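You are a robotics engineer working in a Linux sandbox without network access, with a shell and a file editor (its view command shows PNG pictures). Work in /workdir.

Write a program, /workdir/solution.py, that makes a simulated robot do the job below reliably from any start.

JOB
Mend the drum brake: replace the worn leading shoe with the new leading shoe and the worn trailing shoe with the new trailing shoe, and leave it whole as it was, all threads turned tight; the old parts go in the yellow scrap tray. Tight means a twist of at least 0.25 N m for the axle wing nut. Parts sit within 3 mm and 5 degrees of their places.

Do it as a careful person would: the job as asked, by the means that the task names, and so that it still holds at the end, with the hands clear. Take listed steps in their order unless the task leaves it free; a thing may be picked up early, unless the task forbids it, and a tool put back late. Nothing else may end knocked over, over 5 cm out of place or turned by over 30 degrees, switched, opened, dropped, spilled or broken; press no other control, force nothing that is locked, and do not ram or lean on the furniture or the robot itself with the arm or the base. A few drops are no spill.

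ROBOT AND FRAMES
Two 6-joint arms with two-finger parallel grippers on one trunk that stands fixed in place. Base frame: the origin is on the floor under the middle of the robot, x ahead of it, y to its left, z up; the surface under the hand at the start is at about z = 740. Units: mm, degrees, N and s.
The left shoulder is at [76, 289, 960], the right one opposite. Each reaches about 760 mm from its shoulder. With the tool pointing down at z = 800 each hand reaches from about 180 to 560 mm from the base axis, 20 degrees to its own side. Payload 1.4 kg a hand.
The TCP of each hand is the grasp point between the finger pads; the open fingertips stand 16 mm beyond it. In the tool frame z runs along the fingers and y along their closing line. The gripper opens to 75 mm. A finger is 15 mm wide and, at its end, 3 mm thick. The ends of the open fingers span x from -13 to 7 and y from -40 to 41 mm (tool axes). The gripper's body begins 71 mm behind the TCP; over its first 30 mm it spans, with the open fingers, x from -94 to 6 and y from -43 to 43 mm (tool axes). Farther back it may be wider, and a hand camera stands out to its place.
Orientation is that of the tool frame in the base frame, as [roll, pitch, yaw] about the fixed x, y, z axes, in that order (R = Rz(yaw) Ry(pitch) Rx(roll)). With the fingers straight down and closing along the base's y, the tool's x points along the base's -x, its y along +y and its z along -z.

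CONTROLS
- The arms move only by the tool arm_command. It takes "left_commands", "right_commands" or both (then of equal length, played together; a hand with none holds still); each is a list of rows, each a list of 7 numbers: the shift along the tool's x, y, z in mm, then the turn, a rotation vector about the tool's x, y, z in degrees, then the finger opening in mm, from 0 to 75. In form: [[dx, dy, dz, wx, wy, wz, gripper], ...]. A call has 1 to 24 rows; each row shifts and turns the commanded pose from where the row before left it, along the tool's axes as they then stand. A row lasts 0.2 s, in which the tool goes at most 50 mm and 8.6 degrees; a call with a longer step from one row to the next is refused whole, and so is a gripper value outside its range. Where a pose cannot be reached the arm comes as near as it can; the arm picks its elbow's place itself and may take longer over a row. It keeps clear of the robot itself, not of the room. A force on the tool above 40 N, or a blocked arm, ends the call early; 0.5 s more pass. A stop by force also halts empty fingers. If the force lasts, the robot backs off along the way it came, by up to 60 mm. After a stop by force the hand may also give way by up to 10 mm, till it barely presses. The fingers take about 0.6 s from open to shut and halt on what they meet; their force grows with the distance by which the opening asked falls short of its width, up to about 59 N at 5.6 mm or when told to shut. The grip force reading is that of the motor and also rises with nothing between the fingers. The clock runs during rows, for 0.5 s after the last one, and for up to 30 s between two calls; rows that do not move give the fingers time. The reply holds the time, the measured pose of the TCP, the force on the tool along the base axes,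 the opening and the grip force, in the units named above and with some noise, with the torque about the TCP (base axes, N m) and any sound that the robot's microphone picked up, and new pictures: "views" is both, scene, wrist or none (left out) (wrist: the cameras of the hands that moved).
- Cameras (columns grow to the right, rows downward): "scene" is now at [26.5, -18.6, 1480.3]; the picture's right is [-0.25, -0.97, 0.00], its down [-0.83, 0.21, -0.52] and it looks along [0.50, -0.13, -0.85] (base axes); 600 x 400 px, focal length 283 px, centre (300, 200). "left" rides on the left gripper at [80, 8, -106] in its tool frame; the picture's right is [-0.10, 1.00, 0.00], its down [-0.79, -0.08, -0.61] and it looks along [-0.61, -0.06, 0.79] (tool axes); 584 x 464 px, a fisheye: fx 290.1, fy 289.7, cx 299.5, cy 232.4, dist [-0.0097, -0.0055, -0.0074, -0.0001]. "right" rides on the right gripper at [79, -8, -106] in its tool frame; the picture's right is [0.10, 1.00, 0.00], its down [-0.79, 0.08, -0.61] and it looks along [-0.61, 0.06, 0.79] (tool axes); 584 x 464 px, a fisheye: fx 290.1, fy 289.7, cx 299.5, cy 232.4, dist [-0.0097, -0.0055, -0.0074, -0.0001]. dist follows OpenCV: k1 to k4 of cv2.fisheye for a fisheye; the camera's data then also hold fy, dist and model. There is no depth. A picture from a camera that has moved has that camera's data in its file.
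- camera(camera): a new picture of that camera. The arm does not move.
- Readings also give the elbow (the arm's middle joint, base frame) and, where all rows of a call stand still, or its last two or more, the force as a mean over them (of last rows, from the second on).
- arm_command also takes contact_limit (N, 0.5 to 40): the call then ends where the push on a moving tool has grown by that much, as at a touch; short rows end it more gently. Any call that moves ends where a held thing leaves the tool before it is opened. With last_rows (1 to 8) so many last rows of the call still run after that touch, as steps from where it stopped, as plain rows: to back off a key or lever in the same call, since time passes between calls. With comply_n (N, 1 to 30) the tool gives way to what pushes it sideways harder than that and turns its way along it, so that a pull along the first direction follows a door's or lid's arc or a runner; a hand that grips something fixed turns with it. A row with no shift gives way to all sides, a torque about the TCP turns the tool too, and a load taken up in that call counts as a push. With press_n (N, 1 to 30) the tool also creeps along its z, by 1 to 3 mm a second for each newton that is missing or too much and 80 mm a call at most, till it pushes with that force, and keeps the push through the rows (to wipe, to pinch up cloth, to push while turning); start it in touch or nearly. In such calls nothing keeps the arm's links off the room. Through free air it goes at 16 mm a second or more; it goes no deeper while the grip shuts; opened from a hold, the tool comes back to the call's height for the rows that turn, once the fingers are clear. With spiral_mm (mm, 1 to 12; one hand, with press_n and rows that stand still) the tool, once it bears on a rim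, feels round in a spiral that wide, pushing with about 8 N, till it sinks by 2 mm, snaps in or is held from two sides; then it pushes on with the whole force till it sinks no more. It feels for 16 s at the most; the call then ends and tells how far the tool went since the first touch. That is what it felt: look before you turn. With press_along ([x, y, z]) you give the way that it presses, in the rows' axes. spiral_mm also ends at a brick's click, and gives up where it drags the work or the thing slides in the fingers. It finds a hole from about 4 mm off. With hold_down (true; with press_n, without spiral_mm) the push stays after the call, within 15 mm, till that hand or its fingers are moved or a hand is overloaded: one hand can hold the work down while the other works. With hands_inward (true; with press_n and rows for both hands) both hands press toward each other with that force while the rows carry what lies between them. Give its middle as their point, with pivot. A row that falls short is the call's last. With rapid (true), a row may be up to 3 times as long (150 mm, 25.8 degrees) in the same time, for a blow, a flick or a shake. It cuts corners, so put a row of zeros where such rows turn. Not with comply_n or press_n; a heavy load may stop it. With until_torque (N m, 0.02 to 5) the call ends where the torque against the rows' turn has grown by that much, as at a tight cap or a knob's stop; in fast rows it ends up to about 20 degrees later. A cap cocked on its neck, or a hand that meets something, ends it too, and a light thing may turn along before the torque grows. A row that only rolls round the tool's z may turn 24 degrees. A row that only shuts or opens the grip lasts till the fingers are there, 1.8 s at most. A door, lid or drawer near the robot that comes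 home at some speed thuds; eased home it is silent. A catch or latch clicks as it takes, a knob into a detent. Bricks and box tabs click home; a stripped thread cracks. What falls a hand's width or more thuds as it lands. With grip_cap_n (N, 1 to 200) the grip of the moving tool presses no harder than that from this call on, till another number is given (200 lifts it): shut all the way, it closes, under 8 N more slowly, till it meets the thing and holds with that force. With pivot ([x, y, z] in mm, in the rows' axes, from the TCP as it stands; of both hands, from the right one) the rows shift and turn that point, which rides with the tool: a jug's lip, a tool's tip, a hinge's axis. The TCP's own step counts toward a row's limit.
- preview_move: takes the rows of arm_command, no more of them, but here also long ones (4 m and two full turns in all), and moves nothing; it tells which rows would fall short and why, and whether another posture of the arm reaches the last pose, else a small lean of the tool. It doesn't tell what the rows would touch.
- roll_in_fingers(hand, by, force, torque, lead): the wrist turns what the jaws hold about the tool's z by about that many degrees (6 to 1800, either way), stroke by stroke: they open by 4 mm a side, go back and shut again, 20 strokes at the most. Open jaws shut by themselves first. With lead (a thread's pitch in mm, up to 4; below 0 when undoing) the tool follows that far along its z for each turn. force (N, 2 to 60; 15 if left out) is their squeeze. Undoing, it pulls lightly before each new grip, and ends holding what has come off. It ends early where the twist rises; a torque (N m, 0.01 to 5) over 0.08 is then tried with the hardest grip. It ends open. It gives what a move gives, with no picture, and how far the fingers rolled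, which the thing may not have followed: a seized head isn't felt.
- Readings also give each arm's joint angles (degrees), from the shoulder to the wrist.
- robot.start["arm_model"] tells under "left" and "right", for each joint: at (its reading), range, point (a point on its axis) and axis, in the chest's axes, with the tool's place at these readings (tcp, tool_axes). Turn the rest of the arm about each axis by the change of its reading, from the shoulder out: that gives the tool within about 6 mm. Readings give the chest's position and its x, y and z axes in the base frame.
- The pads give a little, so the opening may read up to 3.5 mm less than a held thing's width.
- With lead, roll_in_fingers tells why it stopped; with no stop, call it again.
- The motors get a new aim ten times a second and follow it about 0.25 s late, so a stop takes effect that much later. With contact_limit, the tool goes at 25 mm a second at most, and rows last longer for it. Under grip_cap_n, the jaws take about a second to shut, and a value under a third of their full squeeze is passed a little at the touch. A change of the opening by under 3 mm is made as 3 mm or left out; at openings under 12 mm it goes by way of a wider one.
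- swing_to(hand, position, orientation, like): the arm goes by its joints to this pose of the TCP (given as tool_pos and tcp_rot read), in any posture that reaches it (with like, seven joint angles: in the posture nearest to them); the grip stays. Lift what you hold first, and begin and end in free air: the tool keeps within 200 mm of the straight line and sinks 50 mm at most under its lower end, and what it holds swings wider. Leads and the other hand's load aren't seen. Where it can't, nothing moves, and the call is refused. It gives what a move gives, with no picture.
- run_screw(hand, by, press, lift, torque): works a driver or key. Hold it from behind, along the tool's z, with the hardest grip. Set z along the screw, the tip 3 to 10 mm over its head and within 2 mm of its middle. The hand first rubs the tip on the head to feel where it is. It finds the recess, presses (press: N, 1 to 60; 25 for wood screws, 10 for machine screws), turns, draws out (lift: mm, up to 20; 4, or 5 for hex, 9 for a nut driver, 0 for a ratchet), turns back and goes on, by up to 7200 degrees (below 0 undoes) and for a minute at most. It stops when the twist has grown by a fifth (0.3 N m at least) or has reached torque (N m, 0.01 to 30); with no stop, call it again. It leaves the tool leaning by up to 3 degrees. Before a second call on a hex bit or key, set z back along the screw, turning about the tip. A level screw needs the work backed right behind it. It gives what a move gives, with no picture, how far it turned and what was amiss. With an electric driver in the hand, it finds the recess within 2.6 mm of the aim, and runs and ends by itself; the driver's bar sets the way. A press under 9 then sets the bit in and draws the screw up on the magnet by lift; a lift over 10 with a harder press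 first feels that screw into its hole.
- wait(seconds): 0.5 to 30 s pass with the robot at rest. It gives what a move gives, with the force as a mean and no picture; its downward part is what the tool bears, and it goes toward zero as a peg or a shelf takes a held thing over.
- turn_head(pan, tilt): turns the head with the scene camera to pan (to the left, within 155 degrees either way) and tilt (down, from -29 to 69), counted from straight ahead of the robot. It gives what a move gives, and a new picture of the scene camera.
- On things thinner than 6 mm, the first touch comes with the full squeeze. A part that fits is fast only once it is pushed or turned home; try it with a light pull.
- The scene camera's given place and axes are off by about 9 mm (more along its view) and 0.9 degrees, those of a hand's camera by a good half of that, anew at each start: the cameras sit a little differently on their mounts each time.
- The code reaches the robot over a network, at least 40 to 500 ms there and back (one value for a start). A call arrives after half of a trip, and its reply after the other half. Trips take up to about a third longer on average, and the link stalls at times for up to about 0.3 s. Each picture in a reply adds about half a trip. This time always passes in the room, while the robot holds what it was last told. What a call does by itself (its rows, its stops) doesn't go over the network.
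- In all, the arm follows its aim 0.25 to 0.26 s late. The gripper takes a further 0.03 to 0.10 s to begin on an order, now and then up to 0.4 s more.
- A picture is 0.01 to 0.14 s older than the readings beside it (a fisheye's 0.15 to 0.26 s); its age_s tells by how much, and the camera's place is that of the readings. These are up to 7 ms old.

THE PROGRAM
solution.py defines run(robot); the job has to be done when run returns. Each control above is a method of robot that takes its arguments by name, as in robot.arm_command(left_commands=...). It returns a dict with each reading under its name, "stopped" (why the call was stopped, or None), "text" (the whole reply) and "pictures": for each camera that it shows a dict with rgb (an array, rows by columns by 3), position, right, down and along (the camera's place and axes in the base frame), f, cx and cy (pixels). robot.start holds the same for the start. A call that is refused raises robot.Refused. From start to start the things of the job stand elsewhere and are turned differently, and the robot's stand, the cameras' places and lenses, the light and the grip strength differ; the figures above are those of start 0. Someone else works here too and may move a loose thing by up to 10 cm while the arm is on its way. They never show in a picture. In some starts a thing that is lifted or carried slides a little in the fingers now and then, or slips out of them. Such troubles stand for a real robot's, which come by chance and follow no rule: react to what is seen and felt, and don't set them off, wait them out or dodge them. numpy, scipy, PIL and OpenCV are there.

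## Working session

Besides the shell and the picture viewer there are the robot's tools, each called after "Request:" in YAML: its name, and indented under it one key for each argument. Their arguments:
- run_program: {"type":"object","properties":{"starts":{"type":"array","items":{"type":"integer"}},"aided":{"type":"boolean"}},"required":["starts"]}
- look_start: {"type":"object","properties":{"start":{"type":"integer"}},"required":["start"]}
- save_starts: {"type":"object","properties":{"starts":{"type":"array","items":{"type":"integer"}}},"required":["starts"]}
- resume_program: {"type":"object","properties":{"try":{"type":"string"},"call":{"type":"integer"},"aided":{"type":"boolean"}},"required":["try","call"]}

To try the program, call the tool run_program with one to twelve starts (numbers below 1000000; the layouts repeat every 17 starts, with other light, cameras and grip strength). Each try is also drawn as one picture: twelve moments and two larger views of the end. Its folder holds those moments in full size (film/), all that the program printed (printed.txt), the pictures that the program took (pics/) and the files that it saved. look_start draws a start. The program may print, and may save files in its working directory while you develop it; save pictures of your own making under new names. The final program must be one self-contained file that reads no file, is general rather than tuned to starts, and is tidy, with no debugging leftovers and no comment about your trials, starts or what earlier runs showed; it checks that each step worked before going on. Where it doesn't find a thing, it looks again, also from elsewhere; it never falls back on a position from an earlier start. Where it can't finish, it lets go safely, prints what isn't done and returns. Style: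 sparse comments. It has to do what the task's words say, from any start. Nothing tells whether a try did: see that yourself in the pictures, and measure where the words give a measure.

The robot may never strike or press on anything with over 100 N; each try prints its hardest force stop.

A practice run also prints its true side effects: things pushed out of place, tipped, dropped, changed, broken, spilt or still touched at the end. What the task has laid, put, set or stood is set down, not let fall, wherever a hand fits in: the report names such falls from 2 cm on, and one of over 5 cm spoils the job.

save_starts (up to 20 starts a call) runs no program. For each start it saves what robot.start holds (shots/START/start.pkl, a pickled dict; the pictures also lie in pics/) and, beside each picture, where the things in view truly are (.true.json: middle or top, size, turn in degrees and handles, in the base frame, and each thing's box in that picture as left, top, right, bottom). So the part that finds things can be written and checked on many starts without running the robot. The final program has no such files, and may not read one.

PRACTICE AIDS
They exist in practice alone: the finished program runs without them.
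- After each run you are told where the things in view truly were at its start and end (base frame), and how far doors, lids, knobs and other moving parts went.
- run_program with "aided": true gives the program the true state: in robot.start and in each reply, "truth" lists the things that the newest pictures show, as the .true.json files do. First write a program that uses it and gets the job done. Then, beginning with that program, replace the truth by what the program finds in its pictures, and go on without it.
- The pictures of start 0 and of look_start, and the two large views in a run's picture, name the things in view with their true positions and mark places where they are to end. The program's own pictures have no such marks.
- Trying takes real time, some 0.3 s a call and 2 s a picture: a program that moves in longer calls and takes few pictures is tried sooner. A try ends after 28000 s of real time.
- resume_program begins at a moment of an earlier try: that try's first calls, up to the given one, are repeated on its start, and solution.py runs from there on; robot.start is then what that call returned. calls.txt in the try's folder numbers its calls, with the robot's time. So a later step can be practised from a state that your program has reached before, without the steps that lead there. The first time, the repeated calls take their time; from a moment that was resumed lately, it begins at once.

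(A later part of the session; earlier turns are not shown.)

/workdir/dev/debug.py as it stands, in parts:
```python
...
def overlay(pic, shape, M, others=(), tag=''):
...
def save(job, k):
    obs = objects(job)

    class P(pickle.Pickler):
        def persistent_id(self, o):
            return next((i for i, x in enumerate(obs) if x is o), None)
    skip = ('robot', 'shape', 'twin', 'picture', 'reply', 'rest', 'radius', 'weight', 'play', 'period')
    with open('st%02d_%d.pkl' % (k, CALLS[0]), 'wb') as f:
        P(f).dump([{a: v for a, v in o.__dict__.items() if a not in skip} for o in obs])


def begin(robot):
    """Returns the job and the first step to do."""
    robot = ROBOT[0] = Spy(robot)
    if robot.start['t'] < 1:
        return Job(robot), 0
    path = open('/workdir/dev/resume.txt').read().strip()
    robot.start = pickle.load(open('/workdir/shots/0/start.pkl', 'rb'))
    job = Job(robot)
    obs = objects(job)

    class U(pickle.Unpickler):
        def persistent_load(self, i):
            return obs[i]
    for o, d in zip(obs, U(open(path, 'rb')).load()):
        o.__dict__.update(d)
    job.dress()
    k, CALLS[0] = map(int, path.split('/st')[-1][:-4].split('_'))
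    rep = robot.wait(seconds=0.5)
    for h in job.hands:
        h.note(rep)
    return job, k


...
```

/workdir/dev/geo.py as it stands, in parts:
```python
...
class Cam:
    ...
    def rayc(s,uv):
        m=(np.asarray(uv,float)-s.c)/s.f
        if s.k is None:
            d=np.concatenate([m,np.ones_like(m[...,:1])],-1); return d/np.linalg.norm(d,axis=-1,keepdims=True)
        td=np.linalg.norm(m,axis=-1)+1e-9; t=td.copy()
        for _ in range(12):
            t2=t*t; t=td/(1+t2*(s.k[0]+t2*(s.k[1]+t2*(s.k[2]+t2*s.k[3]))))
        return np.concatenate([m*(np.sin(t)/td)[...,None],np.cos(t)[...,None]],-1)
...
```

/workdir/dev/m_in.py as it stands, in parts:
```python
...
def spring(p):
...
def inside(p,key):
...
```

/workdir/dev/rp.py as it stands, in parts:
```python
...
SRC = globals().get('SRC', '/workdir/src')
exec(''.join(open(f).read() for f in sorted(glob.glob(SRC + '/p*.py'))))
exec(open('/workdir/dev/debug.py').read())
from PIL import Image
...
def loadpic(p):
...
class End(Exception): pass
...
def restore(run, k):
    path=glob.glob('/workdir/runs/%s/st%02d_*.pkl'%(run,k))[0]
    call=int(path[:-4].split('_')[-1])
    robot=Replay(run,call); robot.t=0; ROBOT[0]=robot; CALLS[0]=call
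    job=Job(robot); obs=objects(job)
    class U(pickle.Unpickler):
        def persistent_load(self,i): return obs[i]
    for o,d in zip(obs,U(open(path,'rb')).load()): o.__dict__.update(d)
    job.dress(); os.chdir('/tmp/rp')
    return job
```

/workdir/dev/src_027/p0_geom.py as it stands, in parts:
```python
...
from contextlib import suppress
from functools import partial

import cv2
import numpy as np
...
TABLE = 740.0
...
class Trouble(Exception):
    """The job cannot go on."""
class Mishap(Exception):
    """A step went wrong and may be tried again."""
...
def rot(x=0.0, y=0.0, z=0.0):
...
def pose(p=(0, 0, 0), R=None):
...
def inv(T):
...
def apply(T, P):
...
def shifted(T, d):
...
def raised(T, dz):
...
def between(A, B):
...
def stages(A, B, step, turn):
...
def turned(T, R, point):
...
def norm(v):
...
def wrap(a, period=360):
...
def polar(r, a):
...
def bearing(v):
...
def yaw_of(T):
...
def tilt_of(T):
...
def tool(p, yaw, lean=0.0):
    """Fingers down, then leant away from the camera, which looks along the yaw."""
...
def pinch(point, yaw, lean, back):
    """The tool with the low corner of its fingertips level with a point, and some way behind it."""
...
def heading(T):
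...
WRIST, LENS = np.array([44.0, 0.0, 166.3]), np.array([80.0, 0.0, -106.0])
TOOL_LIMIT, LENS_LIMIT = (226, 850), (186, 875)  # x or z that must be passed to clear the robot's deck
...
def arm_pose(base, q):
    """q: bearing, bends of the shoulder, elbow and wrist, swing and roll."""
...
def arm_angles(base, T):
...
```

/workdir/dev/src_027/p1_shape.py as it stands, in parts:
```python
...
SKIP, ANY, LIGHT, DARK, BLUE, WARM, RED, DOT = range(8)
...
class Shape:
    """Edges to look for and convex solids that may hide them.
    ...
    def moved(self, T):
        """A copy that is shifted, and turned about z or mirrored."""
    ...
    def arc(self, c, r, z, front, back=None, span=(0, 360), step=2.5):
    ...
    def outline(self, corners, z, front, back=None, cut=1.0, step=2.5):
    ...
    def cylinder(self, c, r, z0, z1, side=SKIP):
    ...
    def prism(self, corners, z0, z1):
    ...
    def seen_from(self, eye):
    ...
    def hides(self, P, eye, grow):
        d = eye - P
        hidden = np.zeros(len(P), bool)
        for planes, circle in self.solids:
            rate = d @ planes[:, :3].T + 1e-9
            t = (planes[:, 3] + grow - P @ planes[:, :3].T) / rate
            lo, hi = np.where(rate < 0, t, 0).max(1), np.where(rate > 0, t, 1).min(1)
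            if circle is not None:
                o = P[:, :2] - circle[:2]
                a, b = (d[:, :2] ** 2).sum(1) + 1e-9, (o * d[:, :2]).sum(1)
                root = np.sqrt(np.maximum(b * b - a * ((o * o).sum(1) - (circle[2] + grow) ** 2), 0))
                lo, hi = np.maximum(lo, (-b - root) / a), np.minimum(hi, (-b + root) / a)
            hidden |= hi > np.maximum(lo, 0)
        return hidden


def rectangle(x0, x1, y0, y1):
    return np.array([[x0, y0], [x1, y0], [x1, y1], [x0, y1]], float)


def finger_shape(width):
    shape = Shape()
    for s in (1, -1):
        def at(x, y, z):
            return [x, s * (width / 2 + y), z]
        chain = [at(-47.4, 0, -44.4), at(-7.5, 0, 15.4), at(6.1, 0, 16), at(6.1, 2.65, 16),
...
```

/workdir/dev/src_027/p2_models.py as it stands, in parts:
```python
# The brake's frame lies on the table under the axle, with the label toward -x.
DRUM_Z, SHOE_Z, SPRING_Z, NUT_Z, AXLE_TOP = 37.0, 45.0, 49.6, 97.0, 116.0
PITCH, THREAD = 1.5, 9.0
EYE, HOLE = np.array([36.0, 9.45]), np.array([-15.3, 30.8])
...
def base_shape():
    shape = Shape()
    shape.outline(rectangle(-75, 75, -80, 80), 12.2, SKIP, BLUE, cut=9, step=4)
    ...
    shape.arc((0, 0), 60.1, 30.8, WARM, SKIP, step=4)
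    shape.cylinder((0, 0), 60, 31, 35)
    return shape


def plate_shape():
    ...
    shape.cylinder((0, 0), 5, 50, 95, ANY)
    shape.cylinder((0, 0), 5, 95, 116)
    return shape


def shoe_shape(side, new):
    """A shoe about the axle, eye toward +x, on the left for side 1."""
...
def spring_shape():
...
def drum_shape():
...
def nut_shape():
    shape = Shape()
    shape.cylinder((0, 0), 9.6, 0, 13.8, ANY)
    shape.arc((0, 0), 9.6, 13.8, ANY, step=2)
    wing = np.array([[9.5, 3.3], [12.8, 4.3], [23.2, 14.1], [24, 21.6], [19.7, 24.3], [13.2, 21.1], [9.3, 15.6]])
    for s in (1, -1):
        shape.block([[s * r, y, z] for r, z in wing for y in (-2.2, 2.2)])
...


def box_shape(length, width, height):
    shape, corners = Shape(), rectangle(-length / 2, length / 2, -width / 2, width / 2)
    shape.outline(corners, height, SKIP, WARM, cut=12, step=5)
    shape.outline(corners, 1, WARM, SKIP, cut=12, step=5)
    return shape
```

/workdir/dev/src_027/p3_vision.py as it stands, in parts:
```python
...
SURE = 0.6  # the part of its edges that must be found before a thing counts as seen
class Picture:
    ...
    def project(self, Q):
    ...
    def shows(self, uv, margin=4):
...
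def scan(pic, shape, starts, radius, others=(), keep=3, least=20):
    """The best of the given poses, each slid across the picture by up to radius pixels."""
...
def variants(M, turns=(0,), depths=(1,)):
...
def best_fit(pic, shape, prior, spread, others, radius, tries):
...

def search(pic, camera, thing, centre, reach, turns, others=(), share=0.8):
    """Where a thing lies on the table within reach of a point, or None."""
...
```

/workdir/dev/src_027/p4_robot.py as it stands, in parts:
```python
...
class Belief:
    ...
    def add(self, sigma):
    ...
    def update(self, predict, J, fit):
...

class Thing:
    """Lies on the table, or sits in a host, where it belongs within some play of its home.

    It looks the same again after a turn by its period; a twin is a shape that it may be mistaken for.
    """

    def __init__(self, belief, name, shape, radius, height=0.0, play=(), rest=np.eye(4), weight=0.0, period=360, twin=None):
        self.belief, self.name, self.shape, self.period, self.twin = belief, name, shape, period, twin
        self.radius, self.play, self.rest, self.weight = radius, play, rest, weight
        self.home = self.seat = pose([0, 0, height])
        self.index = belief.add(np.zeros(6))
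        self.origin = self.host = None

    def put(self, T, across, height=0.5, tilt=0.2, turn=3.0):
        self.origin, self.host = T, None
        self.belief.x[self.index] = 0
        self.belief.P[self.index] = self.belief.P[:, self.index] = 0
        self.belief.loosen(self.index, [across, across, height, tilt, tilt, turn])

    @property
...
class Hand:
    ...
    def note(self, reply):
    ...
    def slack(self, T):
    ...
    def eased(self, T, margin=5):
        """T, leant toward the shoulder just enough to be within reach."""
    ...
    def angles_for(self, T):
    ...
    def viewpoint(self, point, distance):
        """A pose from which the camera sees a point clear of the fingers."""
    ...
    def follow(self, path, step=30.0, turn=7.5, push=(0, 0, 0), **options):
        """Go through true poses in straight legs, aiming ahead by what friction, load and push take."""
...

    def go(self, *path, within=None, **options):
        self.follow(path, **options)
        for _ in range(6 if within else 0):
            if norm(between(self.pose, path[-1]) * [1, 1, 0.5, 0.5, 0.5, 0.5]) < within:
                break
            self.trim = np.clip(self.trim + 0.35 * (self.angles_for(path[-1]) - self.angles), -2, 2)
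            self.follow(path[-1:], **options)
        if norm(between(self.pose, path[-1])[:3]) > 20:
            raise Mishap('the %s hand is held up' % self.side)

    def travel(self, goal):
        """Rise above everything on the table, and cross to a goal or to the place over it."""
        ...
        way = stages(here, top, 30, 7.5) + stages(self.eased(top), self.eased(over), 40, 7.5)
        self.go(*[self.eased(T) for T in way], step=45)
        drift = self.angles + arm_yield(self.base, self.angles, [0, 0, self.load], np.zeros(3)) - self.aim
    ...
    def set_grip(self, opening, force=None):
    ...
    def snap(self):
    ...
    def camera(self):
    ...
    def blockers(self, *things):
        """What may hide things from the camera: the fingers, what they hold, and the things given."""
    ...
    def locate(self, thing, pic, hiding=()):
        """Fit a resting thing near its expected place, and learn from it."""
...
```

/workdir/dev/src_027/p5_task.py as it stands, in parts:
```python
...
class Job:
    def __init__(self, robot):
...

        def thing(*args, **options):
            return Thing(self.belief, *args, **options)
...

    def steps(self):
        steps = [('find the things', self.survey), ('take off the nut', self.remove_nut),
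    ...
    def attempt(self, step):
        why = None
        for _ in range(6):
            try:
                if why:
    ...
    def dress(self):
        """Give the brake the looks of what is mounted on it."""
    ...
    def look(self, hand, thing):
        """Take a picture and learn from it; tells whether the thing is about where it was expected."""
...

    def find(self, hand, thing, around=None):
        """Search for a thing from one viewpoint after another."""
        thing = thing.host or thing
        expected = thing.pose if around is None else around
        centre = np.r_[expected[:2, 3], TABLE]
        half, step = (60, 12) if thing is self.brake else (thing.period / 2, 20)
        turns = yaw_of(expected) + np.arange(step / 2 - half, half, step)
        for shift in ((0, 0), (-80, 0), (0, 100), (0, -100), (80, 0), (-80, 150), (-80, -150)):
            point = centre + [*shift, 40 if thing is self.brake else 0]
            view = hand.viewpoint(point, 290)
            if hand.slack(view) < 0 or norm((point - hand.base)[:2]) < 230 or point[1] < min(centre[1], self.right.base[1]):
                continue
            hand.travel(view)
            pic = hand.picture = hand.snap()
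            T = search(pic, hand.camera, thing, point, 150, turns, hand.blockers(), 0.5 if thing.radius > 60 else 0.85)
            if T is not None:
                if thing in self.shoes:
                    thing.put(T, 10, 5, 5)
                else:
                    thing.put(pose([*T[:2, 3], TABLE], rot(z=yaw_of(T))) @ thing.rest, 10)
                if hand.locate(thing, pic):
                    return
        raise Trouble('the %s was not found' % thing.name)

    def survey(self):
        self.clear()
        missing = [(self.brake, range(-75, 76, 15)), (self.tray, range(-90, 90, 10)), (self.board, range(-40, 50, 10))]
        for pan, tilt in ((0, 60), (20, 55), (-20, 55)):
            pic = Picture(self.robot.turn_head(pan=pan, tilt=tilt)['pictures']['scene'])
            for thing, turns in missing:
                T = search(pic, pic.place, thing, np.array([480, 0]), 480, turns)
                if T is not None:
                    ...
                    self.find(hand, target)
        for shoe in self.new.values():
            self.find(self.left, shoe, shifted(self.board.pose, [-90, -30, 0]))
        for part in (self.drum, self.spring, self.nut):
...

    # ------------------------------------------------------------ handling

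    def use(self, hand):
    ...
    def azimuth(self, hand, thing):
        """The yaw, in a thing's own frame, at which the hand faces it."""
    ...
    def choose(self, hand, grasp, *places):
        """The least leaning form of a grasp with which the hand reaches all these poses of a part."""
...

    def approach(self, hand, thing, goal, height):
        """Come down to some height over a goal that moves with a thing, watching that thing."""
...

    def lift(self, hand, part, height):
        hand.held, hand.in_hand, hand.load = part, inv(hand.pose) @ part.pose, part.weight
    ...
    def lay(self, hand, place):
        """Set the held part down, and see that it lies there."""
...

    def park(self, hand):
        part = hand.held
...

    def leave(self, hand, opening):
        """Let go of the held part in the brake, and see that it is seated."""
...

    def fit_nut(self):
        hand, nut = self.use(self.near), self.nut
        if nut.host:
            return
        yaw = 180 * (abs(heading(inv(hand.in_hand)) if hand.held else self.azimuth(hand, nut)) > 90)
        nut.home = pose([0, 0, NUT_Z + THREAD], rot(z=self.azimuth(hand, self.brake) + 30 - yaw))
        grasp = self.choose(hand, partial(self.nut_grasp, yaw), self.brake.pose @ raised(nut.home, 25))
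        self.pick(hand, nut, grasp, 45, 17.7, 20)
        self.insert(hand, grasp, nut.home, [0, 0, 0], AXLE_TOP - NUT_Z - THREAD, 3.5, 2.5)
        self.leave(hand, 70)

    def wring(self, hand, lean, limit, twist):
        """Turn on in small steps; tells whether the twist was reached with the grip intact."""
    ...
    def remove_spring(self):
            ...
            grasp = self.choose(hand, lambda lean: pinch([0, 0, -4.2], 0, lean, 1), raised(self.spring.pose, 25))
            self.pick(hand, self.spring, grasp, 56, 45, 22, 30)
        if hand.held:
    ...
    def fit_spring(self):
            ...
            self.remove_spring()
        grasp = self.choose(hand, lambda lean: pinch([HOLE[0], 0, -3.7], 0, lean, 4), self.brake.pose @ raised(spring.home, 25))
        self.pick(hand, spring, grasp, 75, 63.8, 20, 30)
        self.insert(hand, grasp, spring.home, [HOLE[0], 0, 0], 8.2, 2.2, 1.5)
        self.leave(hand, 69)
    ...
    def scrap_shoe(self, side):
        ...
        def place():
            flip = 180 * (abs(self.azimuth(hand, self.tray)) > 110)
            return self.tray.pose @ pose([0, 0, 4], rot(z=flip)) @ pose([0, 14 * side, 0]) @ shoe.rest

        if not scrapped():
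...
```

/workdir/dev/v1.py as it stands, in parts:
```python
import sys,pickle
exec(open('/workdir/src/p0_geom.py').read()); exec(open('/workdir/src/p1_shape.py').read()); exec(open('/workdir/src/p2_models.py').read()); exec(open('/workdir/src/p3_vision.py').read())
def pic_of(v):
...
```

View /workdir/runs/027_start109/film.png

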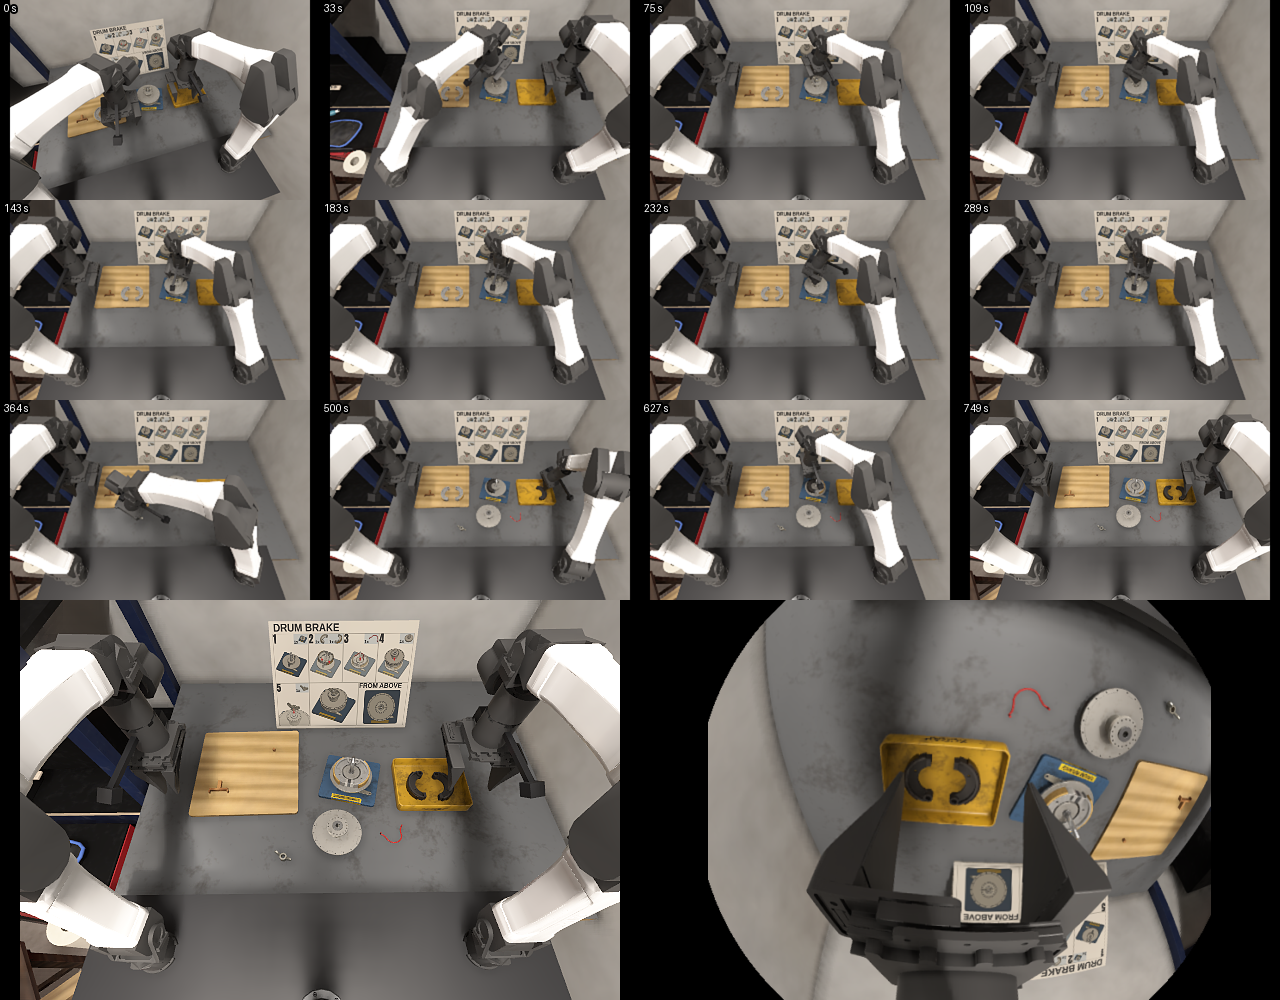

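```bash
cd /workdir; python3 - <<'E'
import re
def sub(path, old, new, n=1):
    s=open(path).read()
    assert s.count(old)==n, (path, old, s.count(old))
    open(path,'w').write(s.replace(old,new))
G,S,M,V,R,T=['src/'+f for f in ('p0_geom.py','p1_shape.py','p2_models.py','p3_vision.py','p4_robot.py','p5_task.py')]
sub(G,"from functools import partial\n","from functools import partial\nfrom itertools import product\n")

sub(S,'''        return hidden

''','''        return hidden

    def distance(self, P):
        """Roughly how near the points come to the solids; below zero inside."""
        gaps = [(P @ planes[:, :3].T - planes[:, 3]).max(1) for planes, _ in self.solids]
        return min(np.min(gap if circle is None else np.maximum(gap, norm(P[:, :2] - circle[:2]) - circle[2]))
                   for gap, (_, circle) in zip(gaps, self.solids))

    def bottom(self, T):
        return apply(T, np.vstack(self.edges + self.tubes)[:, :3])[:, 2].min()

''')
sub(M,'''# The brake's frame lies''','''def hand_points(width):
    """Points on the fingers, and a little outside the gripper's body and its camera."""
    rungs = ((16, -7.5, 2.7), (2, -17, 5), (-11, -26, 8), (-28, -38, 16), (-44, -49, 23))
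    fingers = [[x, s * (width / 2 + y), z] for z, far, thick in rungs for x, y, s in product((far, 6), (0, thick), (1, -1))]
    body = list(product((-99, -60, -25, 10), (-48, -16, 16, 48), [-66]))
    return np.vstack([fingers, body, LENS + list(product((-20, 20), (-28, 0, 28), (-20, 20)))])


# The brake's frame lies''')
sub(M,'''    shape.cylinder((0, 0), 60, 31, 35)
    return shape''','''    shape.cylinder((0, 0), 60, 31, 35)
    shape.cylinder((0, 0), 5, 95, AXLE_TOP)
    return shape''')
sub(M,"    shape.cylinder((0, 0), 5, 95, 116)\n","")
sub(M,"    shape.arc((0, 0), 9.6, 13.8, ANY, step=2)\n","    shape.arc((0, 0), 9.6, 13.8, ANY, step=2)\n    shape.arc((0, 0), 9.6, 0, SKIP)\n")
sub(M,'''def box_shape(length, width, height):
    shape, corners = Shape(), rectangle(-length / 2, length / 2, -width / 2, width / 2)
    shape.outline(corners, height, SKIP, WARM, cut=12, step=5)
    shape.outline(corners, 1, WARM, SKIP, cut=12, step=5)
''','''def box_shape(x, y, height, wall):
    shape, corners = Shape(), rectangle(-x, x, -y, y)
    shape.outline(corners, height, SKIP, WARM, cut=12, step=5)
    shape.outline(corners, 1, WARM, SKIP, cut=12, step=5)
    for s in (1, -1):
        shape.prism(s * rectangle(x - wall, x, -y, y), 0, height)
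        shape.prism(s * rectangle(-x, x, y - wall, y), 0, height)
''')

s=open(V).read()
i=s.index('def search(')
s=s[:i]+'''def search(pic, camera, thing, areas, turns, others=(), share=0.8):
    """Where a thing lies in one of the areas, each a point on a level surface and a reach from it, or None."""
    eye, origin, spread = inv(camera), camera[:3, 3], np.diag([100, 100, 100, 25, 25, 64])

    def lying(p, yaw=0):
        return eye @ pose(p, rot(z=yaw))

    def polish(shape, M, rest):
        tries = [N @ rest for N in variants(M, range(-15, 16, 3), (0.97, 1, 1.03))]
        return best_fit(pic, shape, M @ rest, spread, others, 8, tries)

    def genuine(fit):
        return not thing.twin or polish(thing.twin, fit.pose, np.eye(4)).support <= fit.support

    fits = []
    for (centre, reach), rest in product(areas, thing.rests):
        step = 55 * norm(origin - centre) / pic.f[0]
        axis = np.linspace(-reach, reach, 2 * int(np.ceil(2 * reach / step)) + 1)[1::2]
        places = [p for p in centre + list(product(axis, axis, [0])) if pic.shows(pic.project(apply(eye, p)))]
        full = len(thing.shape.seen_from(inv(lying(centre) @ rest)[:3, 3])[0])
        hints = []
        for M in scan(pic, thing.shape, [lying(p, a) @ rest for p in places for a in turns], 40, others, 40, 0.4 * full):
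            T = camera @ M @ inv(rest)
            p = origin + (T[:3, 3] - origin) * (centre[2] - origin[2]) / (T[2, 3] - origin[2])
            if len(hints) < 8 and all(norm(p - q) > 15 or abs(wrap(yaw_of(T) - a)) > 25 for q, a in hints):
                hints.append((p, yaw_of(T)))
                fits.append(polish(thing.shape, lying(*hints[-1]), rest))
    fits.sort(key=lambda fit: -fit.support)
    return next((camera @ fit.pose for fit in fits if fit.support > SURE and fit.share > share and genuine(fit)), None)


'''
open(V,'w').write(s)

s=open(R).read()
i,j=s.index('class Thing:'),s.index('    def put(self')
s=s[:i]+'''class Thing:
    """Lies on the table, or sits in a host, where it belongs within some play of its home."""

    rests = (np.eye(4),)  # the ways it can lie, the right one first
    period = 360  # the turn after which it looks the same
    twin = None  # a shape that it may be mistaken for
    play = ()  # across, in height, in tilt and in turn
    holds = ()  # point, closing line and width of the pinches that can move it
    weight, squeeze = 0.0, 200
    slide = 6  # how far from the intended grasp it may be held

    def __init__(self, belief, name, shape, radius, height=0.0, **traits):
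        self.belief, self.name, self.shape, self.radius = belief, name, shape, radius
        vars(self).update(traits)
        self.home = self.seat = pose([0, 0, height])
        self.index = belief.add(np.zeros(6))
        self.origin = self.host = self.spot = None

'''+s[j:]
open(R,'w').write(s)
sub(R,'''    def go(self, *path, within=None, **options):
        self.follow(path, **options)
        for _ in range(6 if within else 0):
            if norm(between(self.pose, path[-1]) * [1, 1, 0.5, 0.5, 0.5, 0.5]) < within:
                break
            self.trim = np.clip(self.trim + 0.35 * (self.angles_for(path[-1]) - self.angles), -2, 2)
            self.follow(path[-1:], **options)
        if norm(between(self.pose, path[-1])[:3]) > 20:
            raise Mishap('the %s hand is held up' % self.side)
''','''    def go(self, *path, within=None, leeway=20, **options):
        self.follow(path, **options)
        for _ in range(6 if within else 0):
            if norm(between(self.pose, path[-1]) * [1, 1, 0.5, 0.5, 0.5, 0.5]) < within:
                break
            trim = self.trim + 0.35 * (self.angles_for(path[-1]) - self.angles)
            shift = between(arm_pose(self.base, self.angles), arm_pose(self.base, self.angles + trim))[:3]
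            self.trim = trim / max(1, abs(trim).max() / 3, norm(shift) / 12)
            self.follow(path[-1:], **options)
        if norm(between(self.pose, path[-1])[:3]) > leeway:
            self.trim = np.zeros(6)
            raise Mishap('the %s hand is held up' % self.side)
''')
sub(R,"for T in way], step=45)","for T in way], step=45, leeway=40)")
E
python3 - <<'E'
def sub(path, old, new, n=1):
    s=open(path).read()
    assert s.count(old)==n, (path, old, s.count(old))
    open(path,'w').write(s.replace(old,new))
def cut(path, a, b, new):
    s=open(path).read()
    i=s.index(a); j=s.index(b,i)
    open(path,'w').write(s[:i]+new+s[j:])
T='/workdir/src/p5_task.py'
cut(T,"        def thing(*args, **options):","    def steps(self)",'''        thing = partial(Thing, self.belief)

        def shoe(side, new):
            name = '%s %s shoe' % ('new' if new else 'worn', 'trailing' if side > 0 else 'leading')
            return thing(name, shoe_shape(side, new), 55, SHOE_Z, play=(1.3, 1.5, 2.5, 1.3), weight=0.8,
                         rests=[pose([0, 0, 8.8])], twin=shoe_shape(-side, new).moved(pose(R=rot(z=184 * side))),
                         holds=[([*polar(47.9, a * side), 10], [*polar(1, a * side), 0], 7.3) for a in (90, 60, 120)])

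        self.brake = thing('brake', None, 105)
        self.tray = thing('tray', box_shape(77.5, 97.5, 35, 12), 125, period=180)
        self.board = thing('board', box_shape(150, 150, 9, 150), 210, period=90)
        self.nut = thing('nut', nut_shape(), 28, NUT_Z + THREAD, play=(2.5, 4, 9, 180), weight=0.4, slide=4,
                         rests=[pose()] + [pose([0, 0, 9.6], rot(y=90) @ rot(z=90 + a)) for a in (-16, 16)],
                         holds=[([0, 0, 18], [1, 0, 0], 46.5)])
        self.nut.seat = pose([0, 0, NUT_Z])
        self.drum = thing('drum', drum_shape(), 64, DRUM_Z, play=(2, 1.8, 2.5, 180), weight=4.7, period=20,
                          holds=[([0, 0, 52], [*polar(1, a), 0], 53.5) for a in (90, 30, 150)])
        self.spring = thing('spring', spring_shape(), 38, SPRING_Z, play=(1.8, 1.8, 4.5, 4), squeeze=30, slide=3.5,
                            rests=[pose([0, 0, 6.6], rot(y=13)), pose([0, 0, 1.7], rot(x=180))],
                            holds=[([HOLE[0], 0, -4], [0, 1, 0], 63.8), ([0, 0, 0], [0, 1, 0], 45)])
        self.worn, self.new = ({side: shoe(side, new) for side in (-1, 1)} for new in (False, True))
        self.shoes = [*self.worn.values(), *self.new.values()]
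        self.parts = [self.drum, self.spring, self.nut, *self.shoes]
        for part in (self.nut, self.drum, self.spring, *self.worn.values()):
            part.host = self.brake
        self.dress()

''')
sub(T,"        for _ in range(6):\n            try:","        for _ in range(12):\n            try:")
cut(T,"    def find(self","    def survey(self)",'''    def find(self, hand, thing, around=None):
        """Search for a thing from one viewpoint after another."""
        thing = thing.host or thing
        expected = thing.pose if around is None else around
        centre, over_brake = np.r_[expected[:2, 3], TABLE], apply(self.brake.pose, [0, 0, 48])
        half, step = (60, 12) if thing is self.brake else (thing.period / 2, 20)
        turns = yaw_of(expected) + np.arange(step / 2 - half, half, step)
        alike = [other for side in (-1, 1) for one, other in permutations((self.worn[side], self.new[side])) if one is thing]
        for shift in ((0, 0), (-80, 0), (0, 100), (0, -100), (80, 0), (-80, 150), (-80, -150)):
            point = centre + [*shift, 0]
            view = hand.viewpoint(point + [0, 0, 40 * (thing is self.brake)], 290)
            if hand.slack(view) < 0 or norm((point - hand.base)[:2]) < 230 or point[1] < min(centre[1], self.right.base[1]):
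                continue
            hand.travel(view)
            pic = hand.picture = hand.snap()
            areas = [(point, 150)]
            if around is None and thing in self.parts and norm(point - over_brake) < 140:
                areas.append((over_brake, 60))
            T = search(pic, hand.camera, thing, areas, turns, hand.blockers(*alike), 0.5 if thing.radius > 60 else 0.85)
            if T is not None:
                if thing in self.parts:
                    thing.put(T, 10, 5, 5)
                else:
                    thing.put(pose([*T[:2, 3], TABLE], rot(z=yaw_of(T))), 10)
                if hand.locate(thing, pic):
                    return
        raise Trouble('the %s was not found' % thing.name)

''')
sub('/workdir/src/p0_geom.py',"import product","import permutations, product")
sub(T,"search(pic, pic.place, thing, np.array([480, 0]), 480, turns)","search(pic, pic.place, thing, [(np.array([480, 0, TABLE]), 480)], turns)")
cut(T,"        for shoe in self.new.values():\n            self.find","    # ------------------------------------------------------------ handling",'''        for side, shoe in self.new.items():
            self.find(self.left, shoe, shifted(self.board.pose, [-90, -30, 0]))
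            shoe.spot = shoe.pose @ pose([0, 10 * side, 0]) @ inv(shoe.rests[0])
            self.worn[side].spot = self.tray_spot(side)
        self.drum.spot = self.free_spot(self.near, self.drum) @ pose(R=rot(z=-self.azimuth(self.near, self.brake)))
        for part in (self.spring, self.nut):
            part.spot = self.free_spot(self.near, part)

    def tray_spot(self, side):
        flip = 180 * (abs(self.azimuth(self.right, self.tray)) > 110)
        return self.tray.pose @ pose([0, 0, 4], rot(z=flip)) @ pose([0, 14 * side, 0])

    def free_spot(self, hand, part):
        """An empty place on the table, with room for the hand and its camera, facing away from the shoulder."""
        grid = np.array(list(product(np.arange(205 + part.radius, 460, 10), range(-280, 281, 10))))
        reach = norm(grid - hand.base[:2])
        way = (grid - hand.base[:2]) / reach[:, None]
        room = np.min([reach - 230, 490 - reach, grid[:, 0] - 30 * way[:, 0] - TOOL_LIMIT[0],
                       grid[:, 0] - 138 * way[:, 0] - LENS_LIMIT[0]], 0)
        for thing, half in ((self.brake, (75, 80)), (self.tray, (80, 100)), (self.board, (150, 150))):
            local = apply(inv(thing.pose), np.c_[grid, np.full(len(grid), TABLE)])[:, :2]
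            room = np.minimum(room, norm(np.maximum(abs(local) - half, 0)) - part.radius - 10)
        for other in self.parts:
            for back in (0, 60, 120) if other is self.drum else (0,):
                if other.spot is not None:
                    room = np.minimum(room, norm(grid - way * back - other.spot[:2, 3]) - other.radius - part.radius - 10)
        best = np.argmax(np.minimum(room, 25) - norm(grid - self.brake.pose[:2, 3]) / 100)
        note('room', room[best], grid[best])
        if room[best] < 0:
            raise Trouble('there is no room for the ' + part.name)
        return pose([*grid[best], TABLE], rot(z=bearing(way[best])))

''')
cut(T,"    def approach(self","    def lift(self",'''    def fits(self, hand, part, T):
        """Whether the open hand can take a pose at a part without meeting anything else."""
        P = apply(T, hand_points(hand.opening))
        things = [self.brake, self.tray, self.board] + [other for other in self.parts if other is not part and not other.host]
        return (P[:, 2].min() > TABLE - 1 and hand.slack(T) > 3
                and all(thing.shape.distance(apply(inv(thing.pose), P)) > -1.5 for thing in things))

    def approach(self, hand, thing, goal, height):
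        """Come down to some height over a goal that moves with a thing, watching that thing."""
        if hand.slack(goal()) < 0:
            raise Trouble('the %s is out of reach' % thing.name)
        hand.travel(goal())
        if self.look(hand, thing):
            hand.go(*[hand.eased(T) for T in stages(hand.pose, raised(goal(), height), 20, 7.5)], within=2)
            if self.look(hand, thing):
                return
        self.find(hand, thing)
        raise Mishap('the %s was not where it had been' % thing.name)

    def pick(self, hand, part, grasp, opening, width, lift):
        if hand.held is not part:
            hand.opening = opening
            if not part.host and not self.fits(hand, part, part.pose @ grasp):
                self.rearrange(hand, part)
                raise Mishap('the %s does not lie right' % part.name)
            self.take(hand, part, grasp, width, lift)
        self.check_grasp(hand, grasp)

    def take(self, hand, part, grasp, width, lift):
        hand.grip = hand.opening
        self.approach(hand, part, lambda: part.pose @ grasp, 22)
        goal = part.pose @ grasp
        hand.go(raised(goal, 9), within=1, step=4)
        hand.go(goal, step=1.5)
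        if abs(hand.set_grip(0, part.squeeze) - width) > 2.5:
            raise Mishap('the grip on the %s is wrong' % part.name)
        self.lift(hand, part, lift)

    def check_grasp(self, hand, grasp):
        part, tip = hand.held, pose([0, 0, 12])
        slide = between(grasp @ tip, inv(hand.in_hand) @ tip)
        note('slide', slide)
        if norm(slide[:3]) > part.slide or norm(slide[3:]) > 12:
            self.park(hand)
            raise Mishap('the %s has slid in the fingers' % part.name)

''')
cut(T,"    def park(self","    def leave(self",'''    def resting_place(self, hand, part, grasps):
        """One of the grasps, and the most level pose in which it can bring the part to its spot."""
        turns = sorted(range(-180, 180, 15), key=lambda a: abs(wrap(a, 180 if part is self.nut else 360)))
        for tilt, turn, grasp in product(sorted(range(-80, 81, 5), key=abs), turns, grasps):
            T = part.spot @ pose(R=rot(z=turn)) @ part.rests[0]
            if tilt:
                T = turned(T, rot(*tilt * (T @ grasp)[:3, 1]), T[:3, 3])
                T = raised(T, part.spot[2, 3] - part.shape.bottom(T) + 14 * (abs(tilt) > 45))
            if self.fits(hand, part, T @ grasp):
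                note('place', tilt, turn, 180 - tilt_of(T @ grasp), heading(T @ grasp))
                return grasp, T
        return None, None

    def park(self, hand):
        grasp, place = self.resting_place(hand, hand.held, [inv(hand.in_hand)])
        if place is None:
            raise Trouble('the %s cannot be laid down' % hand.held.name)
        hand.travel(place @ grasp)
        self.lay(hand, place)

    def rearrange(self, hand, part):
        """Take a stray part however it can be reached, and leave it so that it comes to lie right."""
        for point, line, width in part.holds:
            hand.opening, grasps = min(width + 13, 75), []
            for lean, turn in product(sorted(range(-40, 46, 5), key=lambda a: abs(a - 20)), (90, -90)):
                T = tool(apply(part.pose, point), bearing(part.pose[:3, :3] @ line) + turn, lean) @ pose([0.7, 0, -9])
                grasps += [inv(part.pose) @ raised(T, up) for up in range(6) if self.fits(hand, part, raised(T, up))][:1]
            grasp, place = self.resting_place(hand, part, grasps)
            if place is not None:
                note('stray', len(grasps), part.pose @ grasp, 180 - tilt_of(part.pose @ grasp), heading(part.pose @ grasp))
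                self.take(hand, part, grasp, width, 28)
                return self.park(hand)
        raise Trouble('the %s cannot be picked up' % part.name)

    def insert(self, hand, grasp, home, point, entry, sink, push):
        """Feel the held part into its home; at a point of it, it meets its mate some way above that."""
        def aim(height, offset=(0, 0)):
            return self.brake.pose @ shifted(home, [*offset, height]) @ inv(hand.in_hand)

        def sunk():
            T = inv(self.brake.pose @ home) @ hand.pose @ hand.in_hand
            note('height', apply(T, point) - point, tilt_of(T))
            return apply(T, point)[2] - point[2] < entry - sink and tilt_of(T) < 12

        down = (0, 0, -push)
        self.approach(hand, self.brake, lambda: aim(0), entry + 14)
        self.check_grasp(hand, grasp)
        hand.go(aim(entry + 4), within=1, step=3)
        self.look(hand, self.brake)
        hand.go(aim(entry + 2.5), within=0.8, step=3)
        hand.go(aim(entry - 1.5), step=0.7)
        hand.go(aim(entry - 1.5), push=down)
        for k in np.arange(84).reshape(4, -1):
            if sunk():
                break
            hand.go(*[aim(entry - 1.5, offset) for offset in polar(1.5 + k / 16, 52 * k)], push=down)
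        if sunk():
            hand.go(aim(0), step=2.5)
            hand.load = 0.0
            hand.go(aim(0), push=down)
            self.look(hand, self.brake)
        if not sunk():
            hand.load = hand.held.weight
            raise Mishap('the %s does not go in' % hand.held.name)

''')
cut(T,"    def fit_nut(self","    def wring(",'''    def fit_nut(self):
        hand, nut = self.use(self.near), self.nut
        if nut.seated:
            return
        yaw = 180 * (abs(heading(inv(hand.in_hand)) if hand.held else self.azimuth(hand, nut)) > 90)
        nut.home = pose([0, 0, NUT_Z + THREAD], rot(z=self.azimuth(hand, self.brake) + 30 - yaw))
        grasp = self.choose(hand, partial(self.nut_grasp, yaw), self.brake.pose @ raised(nut.home, 25))
        self.pick(hand, nut, grasp, 45, 17.7, 20)
        self.insert(hand, grasp, nut.home @ pose([*polar(1.3, yaw), 0]), [0, 0, 0], 9.3, 3.5, 2.5)
        self.leave(hand, 70)

''')
sub(T,"56, 45, 22, 30)","56, 45, 22)")
sub(T,"pinch([HOLE[0], 0, -3.7], 0, lean, 4)","pinch([HOLE[0], 0, -2.8], 0, lean, 4)")
sub(T,"75, 63.8, 20, 30)","75, 63.8, 20)")
sub(T,"grasp, spring.home, [HOLE[0], 0, 0], 8.2, 2.2, 1.5)","grasp, shifted(spring.home, [-1.6, 0, 0]), [HOLE[0], 0, 0], 9.4, 2.4, 1.5)")
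sub(T,'''            flip = 180 * (abs(self.azimuth(hand, self.tray)) > 110)
            return self.tray.pose @ pose([0, 0, 4], rot(z=flip)) @ pose([0, 14 * side, 0]) @ shoe.rest
''','''            shoe.spot = self.tray_spot(side)
            return shoe.spot @ shoe.rests[0]
''')
D='/workdir/dev/debug.py'
sub(D,"skip = ('robot', 'shape', 'twin', 'picture', 'reply', 'rest', 'radius', 'weight', 'play', 'period')","skip = ('robot', 'shape', 'twin', 'picture', 'reply', 'rests', 'radius', 'weight', 'play', 'period', 'holds', 'slide', 'squeeze')")
sub(D,'''def begin(robot):''','''def upgrade(job):
    """Bring a state saved by an older version up to date."""
    if hasattr(job, 'spots'):
        for part, T in job.spots.items():
            yaw = bearing(T[:3, 3] - job.near.base) - (job.azimuth(job.near, job.brake) if part is job.drum else 0)
            part.spot = T @ pose(R=rot(z=yaw))
        for side in (-1, 1):
            job.worn[side].spot = job.tray_spot(side)
            job.new[side].spot = job.new[side].origin @ pose([0, 10 * side, -8.8]) if job.new[side].origin is not None else None
        del job.spots


def begin(robot):''')
sub(D,"        o.__dict__.update(d)\n    job.dress()","        o.__dict__.update(d)\n    upgrade(job)\n    job.dress()")
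sub('/workdir/dev/rp.py',"job.dress(); os.chdir","(upgrade(job) if 'src_027' not in SRC else None); job.dress(); os.chdir")
E
cd /workdir; bash dev/build.sh dev/all.py; grep -n "\.rest\b" solution.py; python3 -m pyflakes solution.py 2>/dev/null | head
```

```text
(no output)
```

```bash
cd /workdir; cat > /tmp/x.py <<'E'
exec(open('/workdir/dev/rp.py').read())
import time
def state(run,k,call,side):
    job=restore(run,k); R=job.robot
    hand=getattr(job,side)
    hand.note(R.L[call-1][3]); pic=Picture(loadpic(R.files[call])); return job,hand,pic
for run,k,calls,side,name,c in (('027_start109',3,(226,222),'right','spring',[341,-180]),('027_start107',10,(512,516,519,522,525,528),'left','nut',[480,64])):
  for call in calls:
    job,hand,pic=state(run,k,call,side); th=getattr(job,name); th.host=None; job.dress()
    sup=[]
    _b=best_fit
    def best_fit(*a,**kw):
        f=_b(*a,**kw); sup.append((round(f.support,2),round(f.share,2),round(tilt_of(hand.camera@f.pose)))); return f
    areas=[(np.array([*c,TABLE]),150)]+([(apply(job.brake.pose,[0,0,48]),60)] if name=='nut' else [])
    T=search(pic,hand.camera,th,areas,np.arange(-170,180,20),hand.blockers(),0.85)
    best_fit=_b
    print(call,sorted(sup)[::-1][:8])
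    if T is not None:
        cv2.imwrite('/tmp/rp/s_%s_%d.jpg'%(name,call),overlay(pic,th.shape,inv(hand.camera)@T))
        if call in (226,512):
            th.put(T,10,5,5); print(hand.locate(th,pic))
            def take(*a): raise End()
            job.take=take
            t=time.time()
            try: job.rearrange(hand,th)
            except End: pass
            print('plan',time.time()-t)
E
python3 /tmp/x.py; python3 dev/mont.py /tmp/a.png 4 0.7 0 /tmp/rp/s_*.jpg
```

```text
    search spring [ 344.3 -194.8  742.8   31.4 -177.1   -0.4] 8s @201
226 [(1.0, 1.0, 180), (0.99, 1.0, 179), (0.96, 1.0, 9), (0.95, 1.0, 8), (0.42, 1.0, 13), (0.38, 1.0, 13), (0.37, 1.0, 12), (0.35, 1.0, 179)]
   1 r see spring sup 0.99 sh 1.00 d [ 0.  0. -0.  0.  0.  0.] at [ 344.3 -194.8    2.9] [  31.4 -177.1   -0.3] @201
TrueTraceback (most recent call last):
  File "/tmp/x.py", line 25, in <module>
    try: job.rearrange(hand,th)
         ~~~~~~~~~~~~~^^^^^^^^^
  File "<string>", line 1201, in rearrange
Trouble: the spring cannot be picked up
```

```bash
cd /workdir; cat > /tmp/y.py <<'E'
exec(open('/workdir/dev/rp.py').read())
job=restore('027_start109',3); R=job.robot; hand=job.right; part=job.spring; part.host=None; job.dress()
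part.put(pose([344.3,-194.8,742],rot(31.4,-177.1,-0.3)),10,5,5)
print(part.spot, job.drum.pose[:3,3])
point,line,width=part.holds[0]; hand.opening=75
for lean,turn in product(range(-40,46,5),(90,-90)):
    T = tool(apply(part.pose, point), bearing(part.pose[:3, :3] @ line) + turn, lean) @ pose([0.7, 0, -9])
    P=apply(T,hand_points(75))
    things = [job.brake, job.tray, job.board,job.drum,job.nut]
    print(lean,round(heading(T)),'low %.1f slack %.0f'%(P[:,2].min()-TABLE,hand.slack(T)),[round(t.shape.distance(apply(inv(t.pose),P))) for t in things], arm_angles(hand.base,T)[0])
E
python3 /tmp/y.py
```

```text
[[   0.9   -0.4    0.   343. ]
 [   0.4    0.9    0.  -180. ]
 [   0.     0.     1.   740. ]
 [   0.     0.     0.     1. ]] [348.2 -39.9 740.2]
-40 -160 low -3.8 slack -62 [71, 33, 206, 45, 169] [ 20.5  44.4 154.  -58.4   0.2 179.7]
-40 20 low -3.8 slack -5 [3, -4, 168, 25, 168] [ 20.2  79.6  33.4 107.   -0.1  -0.1]
-35 -160 low -3.7 slack -62 [71, 34, 204, 43, 168] [ 20.5  35.2 152.1 -42.3   0.2 179.7]
-35 20 low -3.7 slack 4 [-1, -4, 168, 24, 168] [20.3 72.5 44.3 98.2 -0.1 -0.1]
-30 -160 low -3.5 slack -62 [71, 34, 203, 40, 166] [ 20.4  28.3 149.2 -27.5   0.2 179.7]
-30 20 low -3.5 slack 11 [9, -5, 168, 24, 168] [20.3 66.3 53.5 90.2 -0.1 -0.1]
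-25 -160 low -3.2 slack -62 [71, 34, 202, 38, 162] [ 20.4  23.8 145.4 -14.2   0.1 179.7]
-25 20 low -3.2 slack 19 [5, -5, 169, 23, 165] [20.3 60.7 61.8 82.5 -0.1 -0.1]
-20 -160 low -2.9 slack -62 [72, 34, 200, 35, 159] [ 20.4  21.3 141.   -2.3   0.1 179.7]
-20 20 low -2.9 slack 26 [8, -5, 170, 22, 162] [20.3 55.4 69.4 75.2 -0.1 -0.1]
-15 -160 low -2.5 slack -62 [70, 35, 199, 35, 155] [ 20.4  20.4 136.2   8.3   0.1 179.7]
-15 20 low -2.5 slack 34 [18, -3, 171, 22, 159] [20.3 50.5 76.6 67.9 -0.  -0.2]
-10 -160 low -2.1 slack -62 [63, 35, 197, 36, 153] [ 20.4  20.8 131.1  18.1   0.  179.7]
-10 20 low -2.1 slack 41 [23, 1, 173, 26, 156] [20.3 45.8 83.5 60.7 -0.  -0.2]
-5 -160 low -1.6 slack -62 [56, 34, 196, 34, 156] [ 20.4  22.2 125.8  27.1   0.  179.8]
-5 20 low -1.6 slack 48 [25, 5, 174, 27, 153] [20.3 41.4 90.2 53.5 -0.  -0.2]
0 -160 low -1.0 slack -62 [47, 29, 194, 33, 159] [ 20.3  24.3 120.2  35.6  -0.  179.8]
0 20 low -1.0 slack 55 [30, 8, 176, 27, 155] [20.3 37.2 96.6 46.2 -0.  -0.2]
5 -160 low -1.6 slack -62 [38, 25, 191, 32, 162] [ 20.3  26.9 114.4  43.6  -0.  179.8]
5 20 low -1.6 slack 63 [37, 11, 179, 27, 158] [ 20.3  33.4 102.8  38.8   0.   -0.2]
10 -160 low -2.1 slack -62 [28, 22, 187, 31, 163] [ 20.3  30.1 108.5  51.4  -0.  179.8]
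10 20 low -2.1 slack 70 [44, 14, 181, 27, 162] [ 20.3  29.9 108.9  31.2   0.   -0.2]
15 -160 low -2.5 slack -62 [18, 20, 184, 30, 161] [ 20.3  33.6 102.5  58.9  -0.1 179.8]
15 20 low -2.5 slack 65 [51, 16, 184, 28, 165] [ 20.3  26.8 114.8  23.5   0.1  -0.2]
20 -160 low -2.9 slack -62 [8, 18, 181, 29, 165] [ 20.3  37.5  96.2  66.3  -0.1 179.8]
20 20 low -2.9 slack 58 [58, 19, 187, 30, 161] [ 20.3  24.1 120.5  15.4   0.1  -0.2]
25 -160 low -3.2 slack -62 [4, 16, 179, 27, 164] [ 20.3  41.6  89.8  73.6  -0.1 179.8]
25 20 low -3.2 slack 52 [63, 21, 189, 31, 162] [ 20.3  22.1 126.1   6.9   0.1  -0.2]
30 -160 low -3.4 slack -62 [1, 14, 177, 25, 159] [ 20.3  46.1  83.1  80.8  -0.1 179.8]
30 20 low -3.4 slack 47 [66, 25, 191, 33, 164] [ 20.3  20.8 131.4  -2.2   0.1  -0.2]
35 -160 low -3.6 slack -62 [5, 11, 175, 22, 155] [ 20.3  50.8  76.2  88.   -0.1 179.9]
35 20 low -3.6 slack 37 [71, 29, 193, 34, 160] [ 20.4  20.4 136.5 -12.    0.1  -0.2]
40 -160 low -3.7 slack -62 [-1, 7, 174, 20, 152] [ 20.3  55.7  69.   95.3  -0.1 179.9]
40 20 low -3.7 slack 17 [71, 33, 195, 35, 156] [ 20.4  21.4 141.3 -22.7   0.2  -0.2]
45 -160 low -3.7 slack -62 [1, 4, 173, 20, 156] [ 20.3  61.   61.3 102.7  -0.1 179.9]
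45 20 low -3.7 slack -1 [71, 33, 197, 35, 152] [ 20.4  24.  145.6 -34.6   0.2  -0.2]
```

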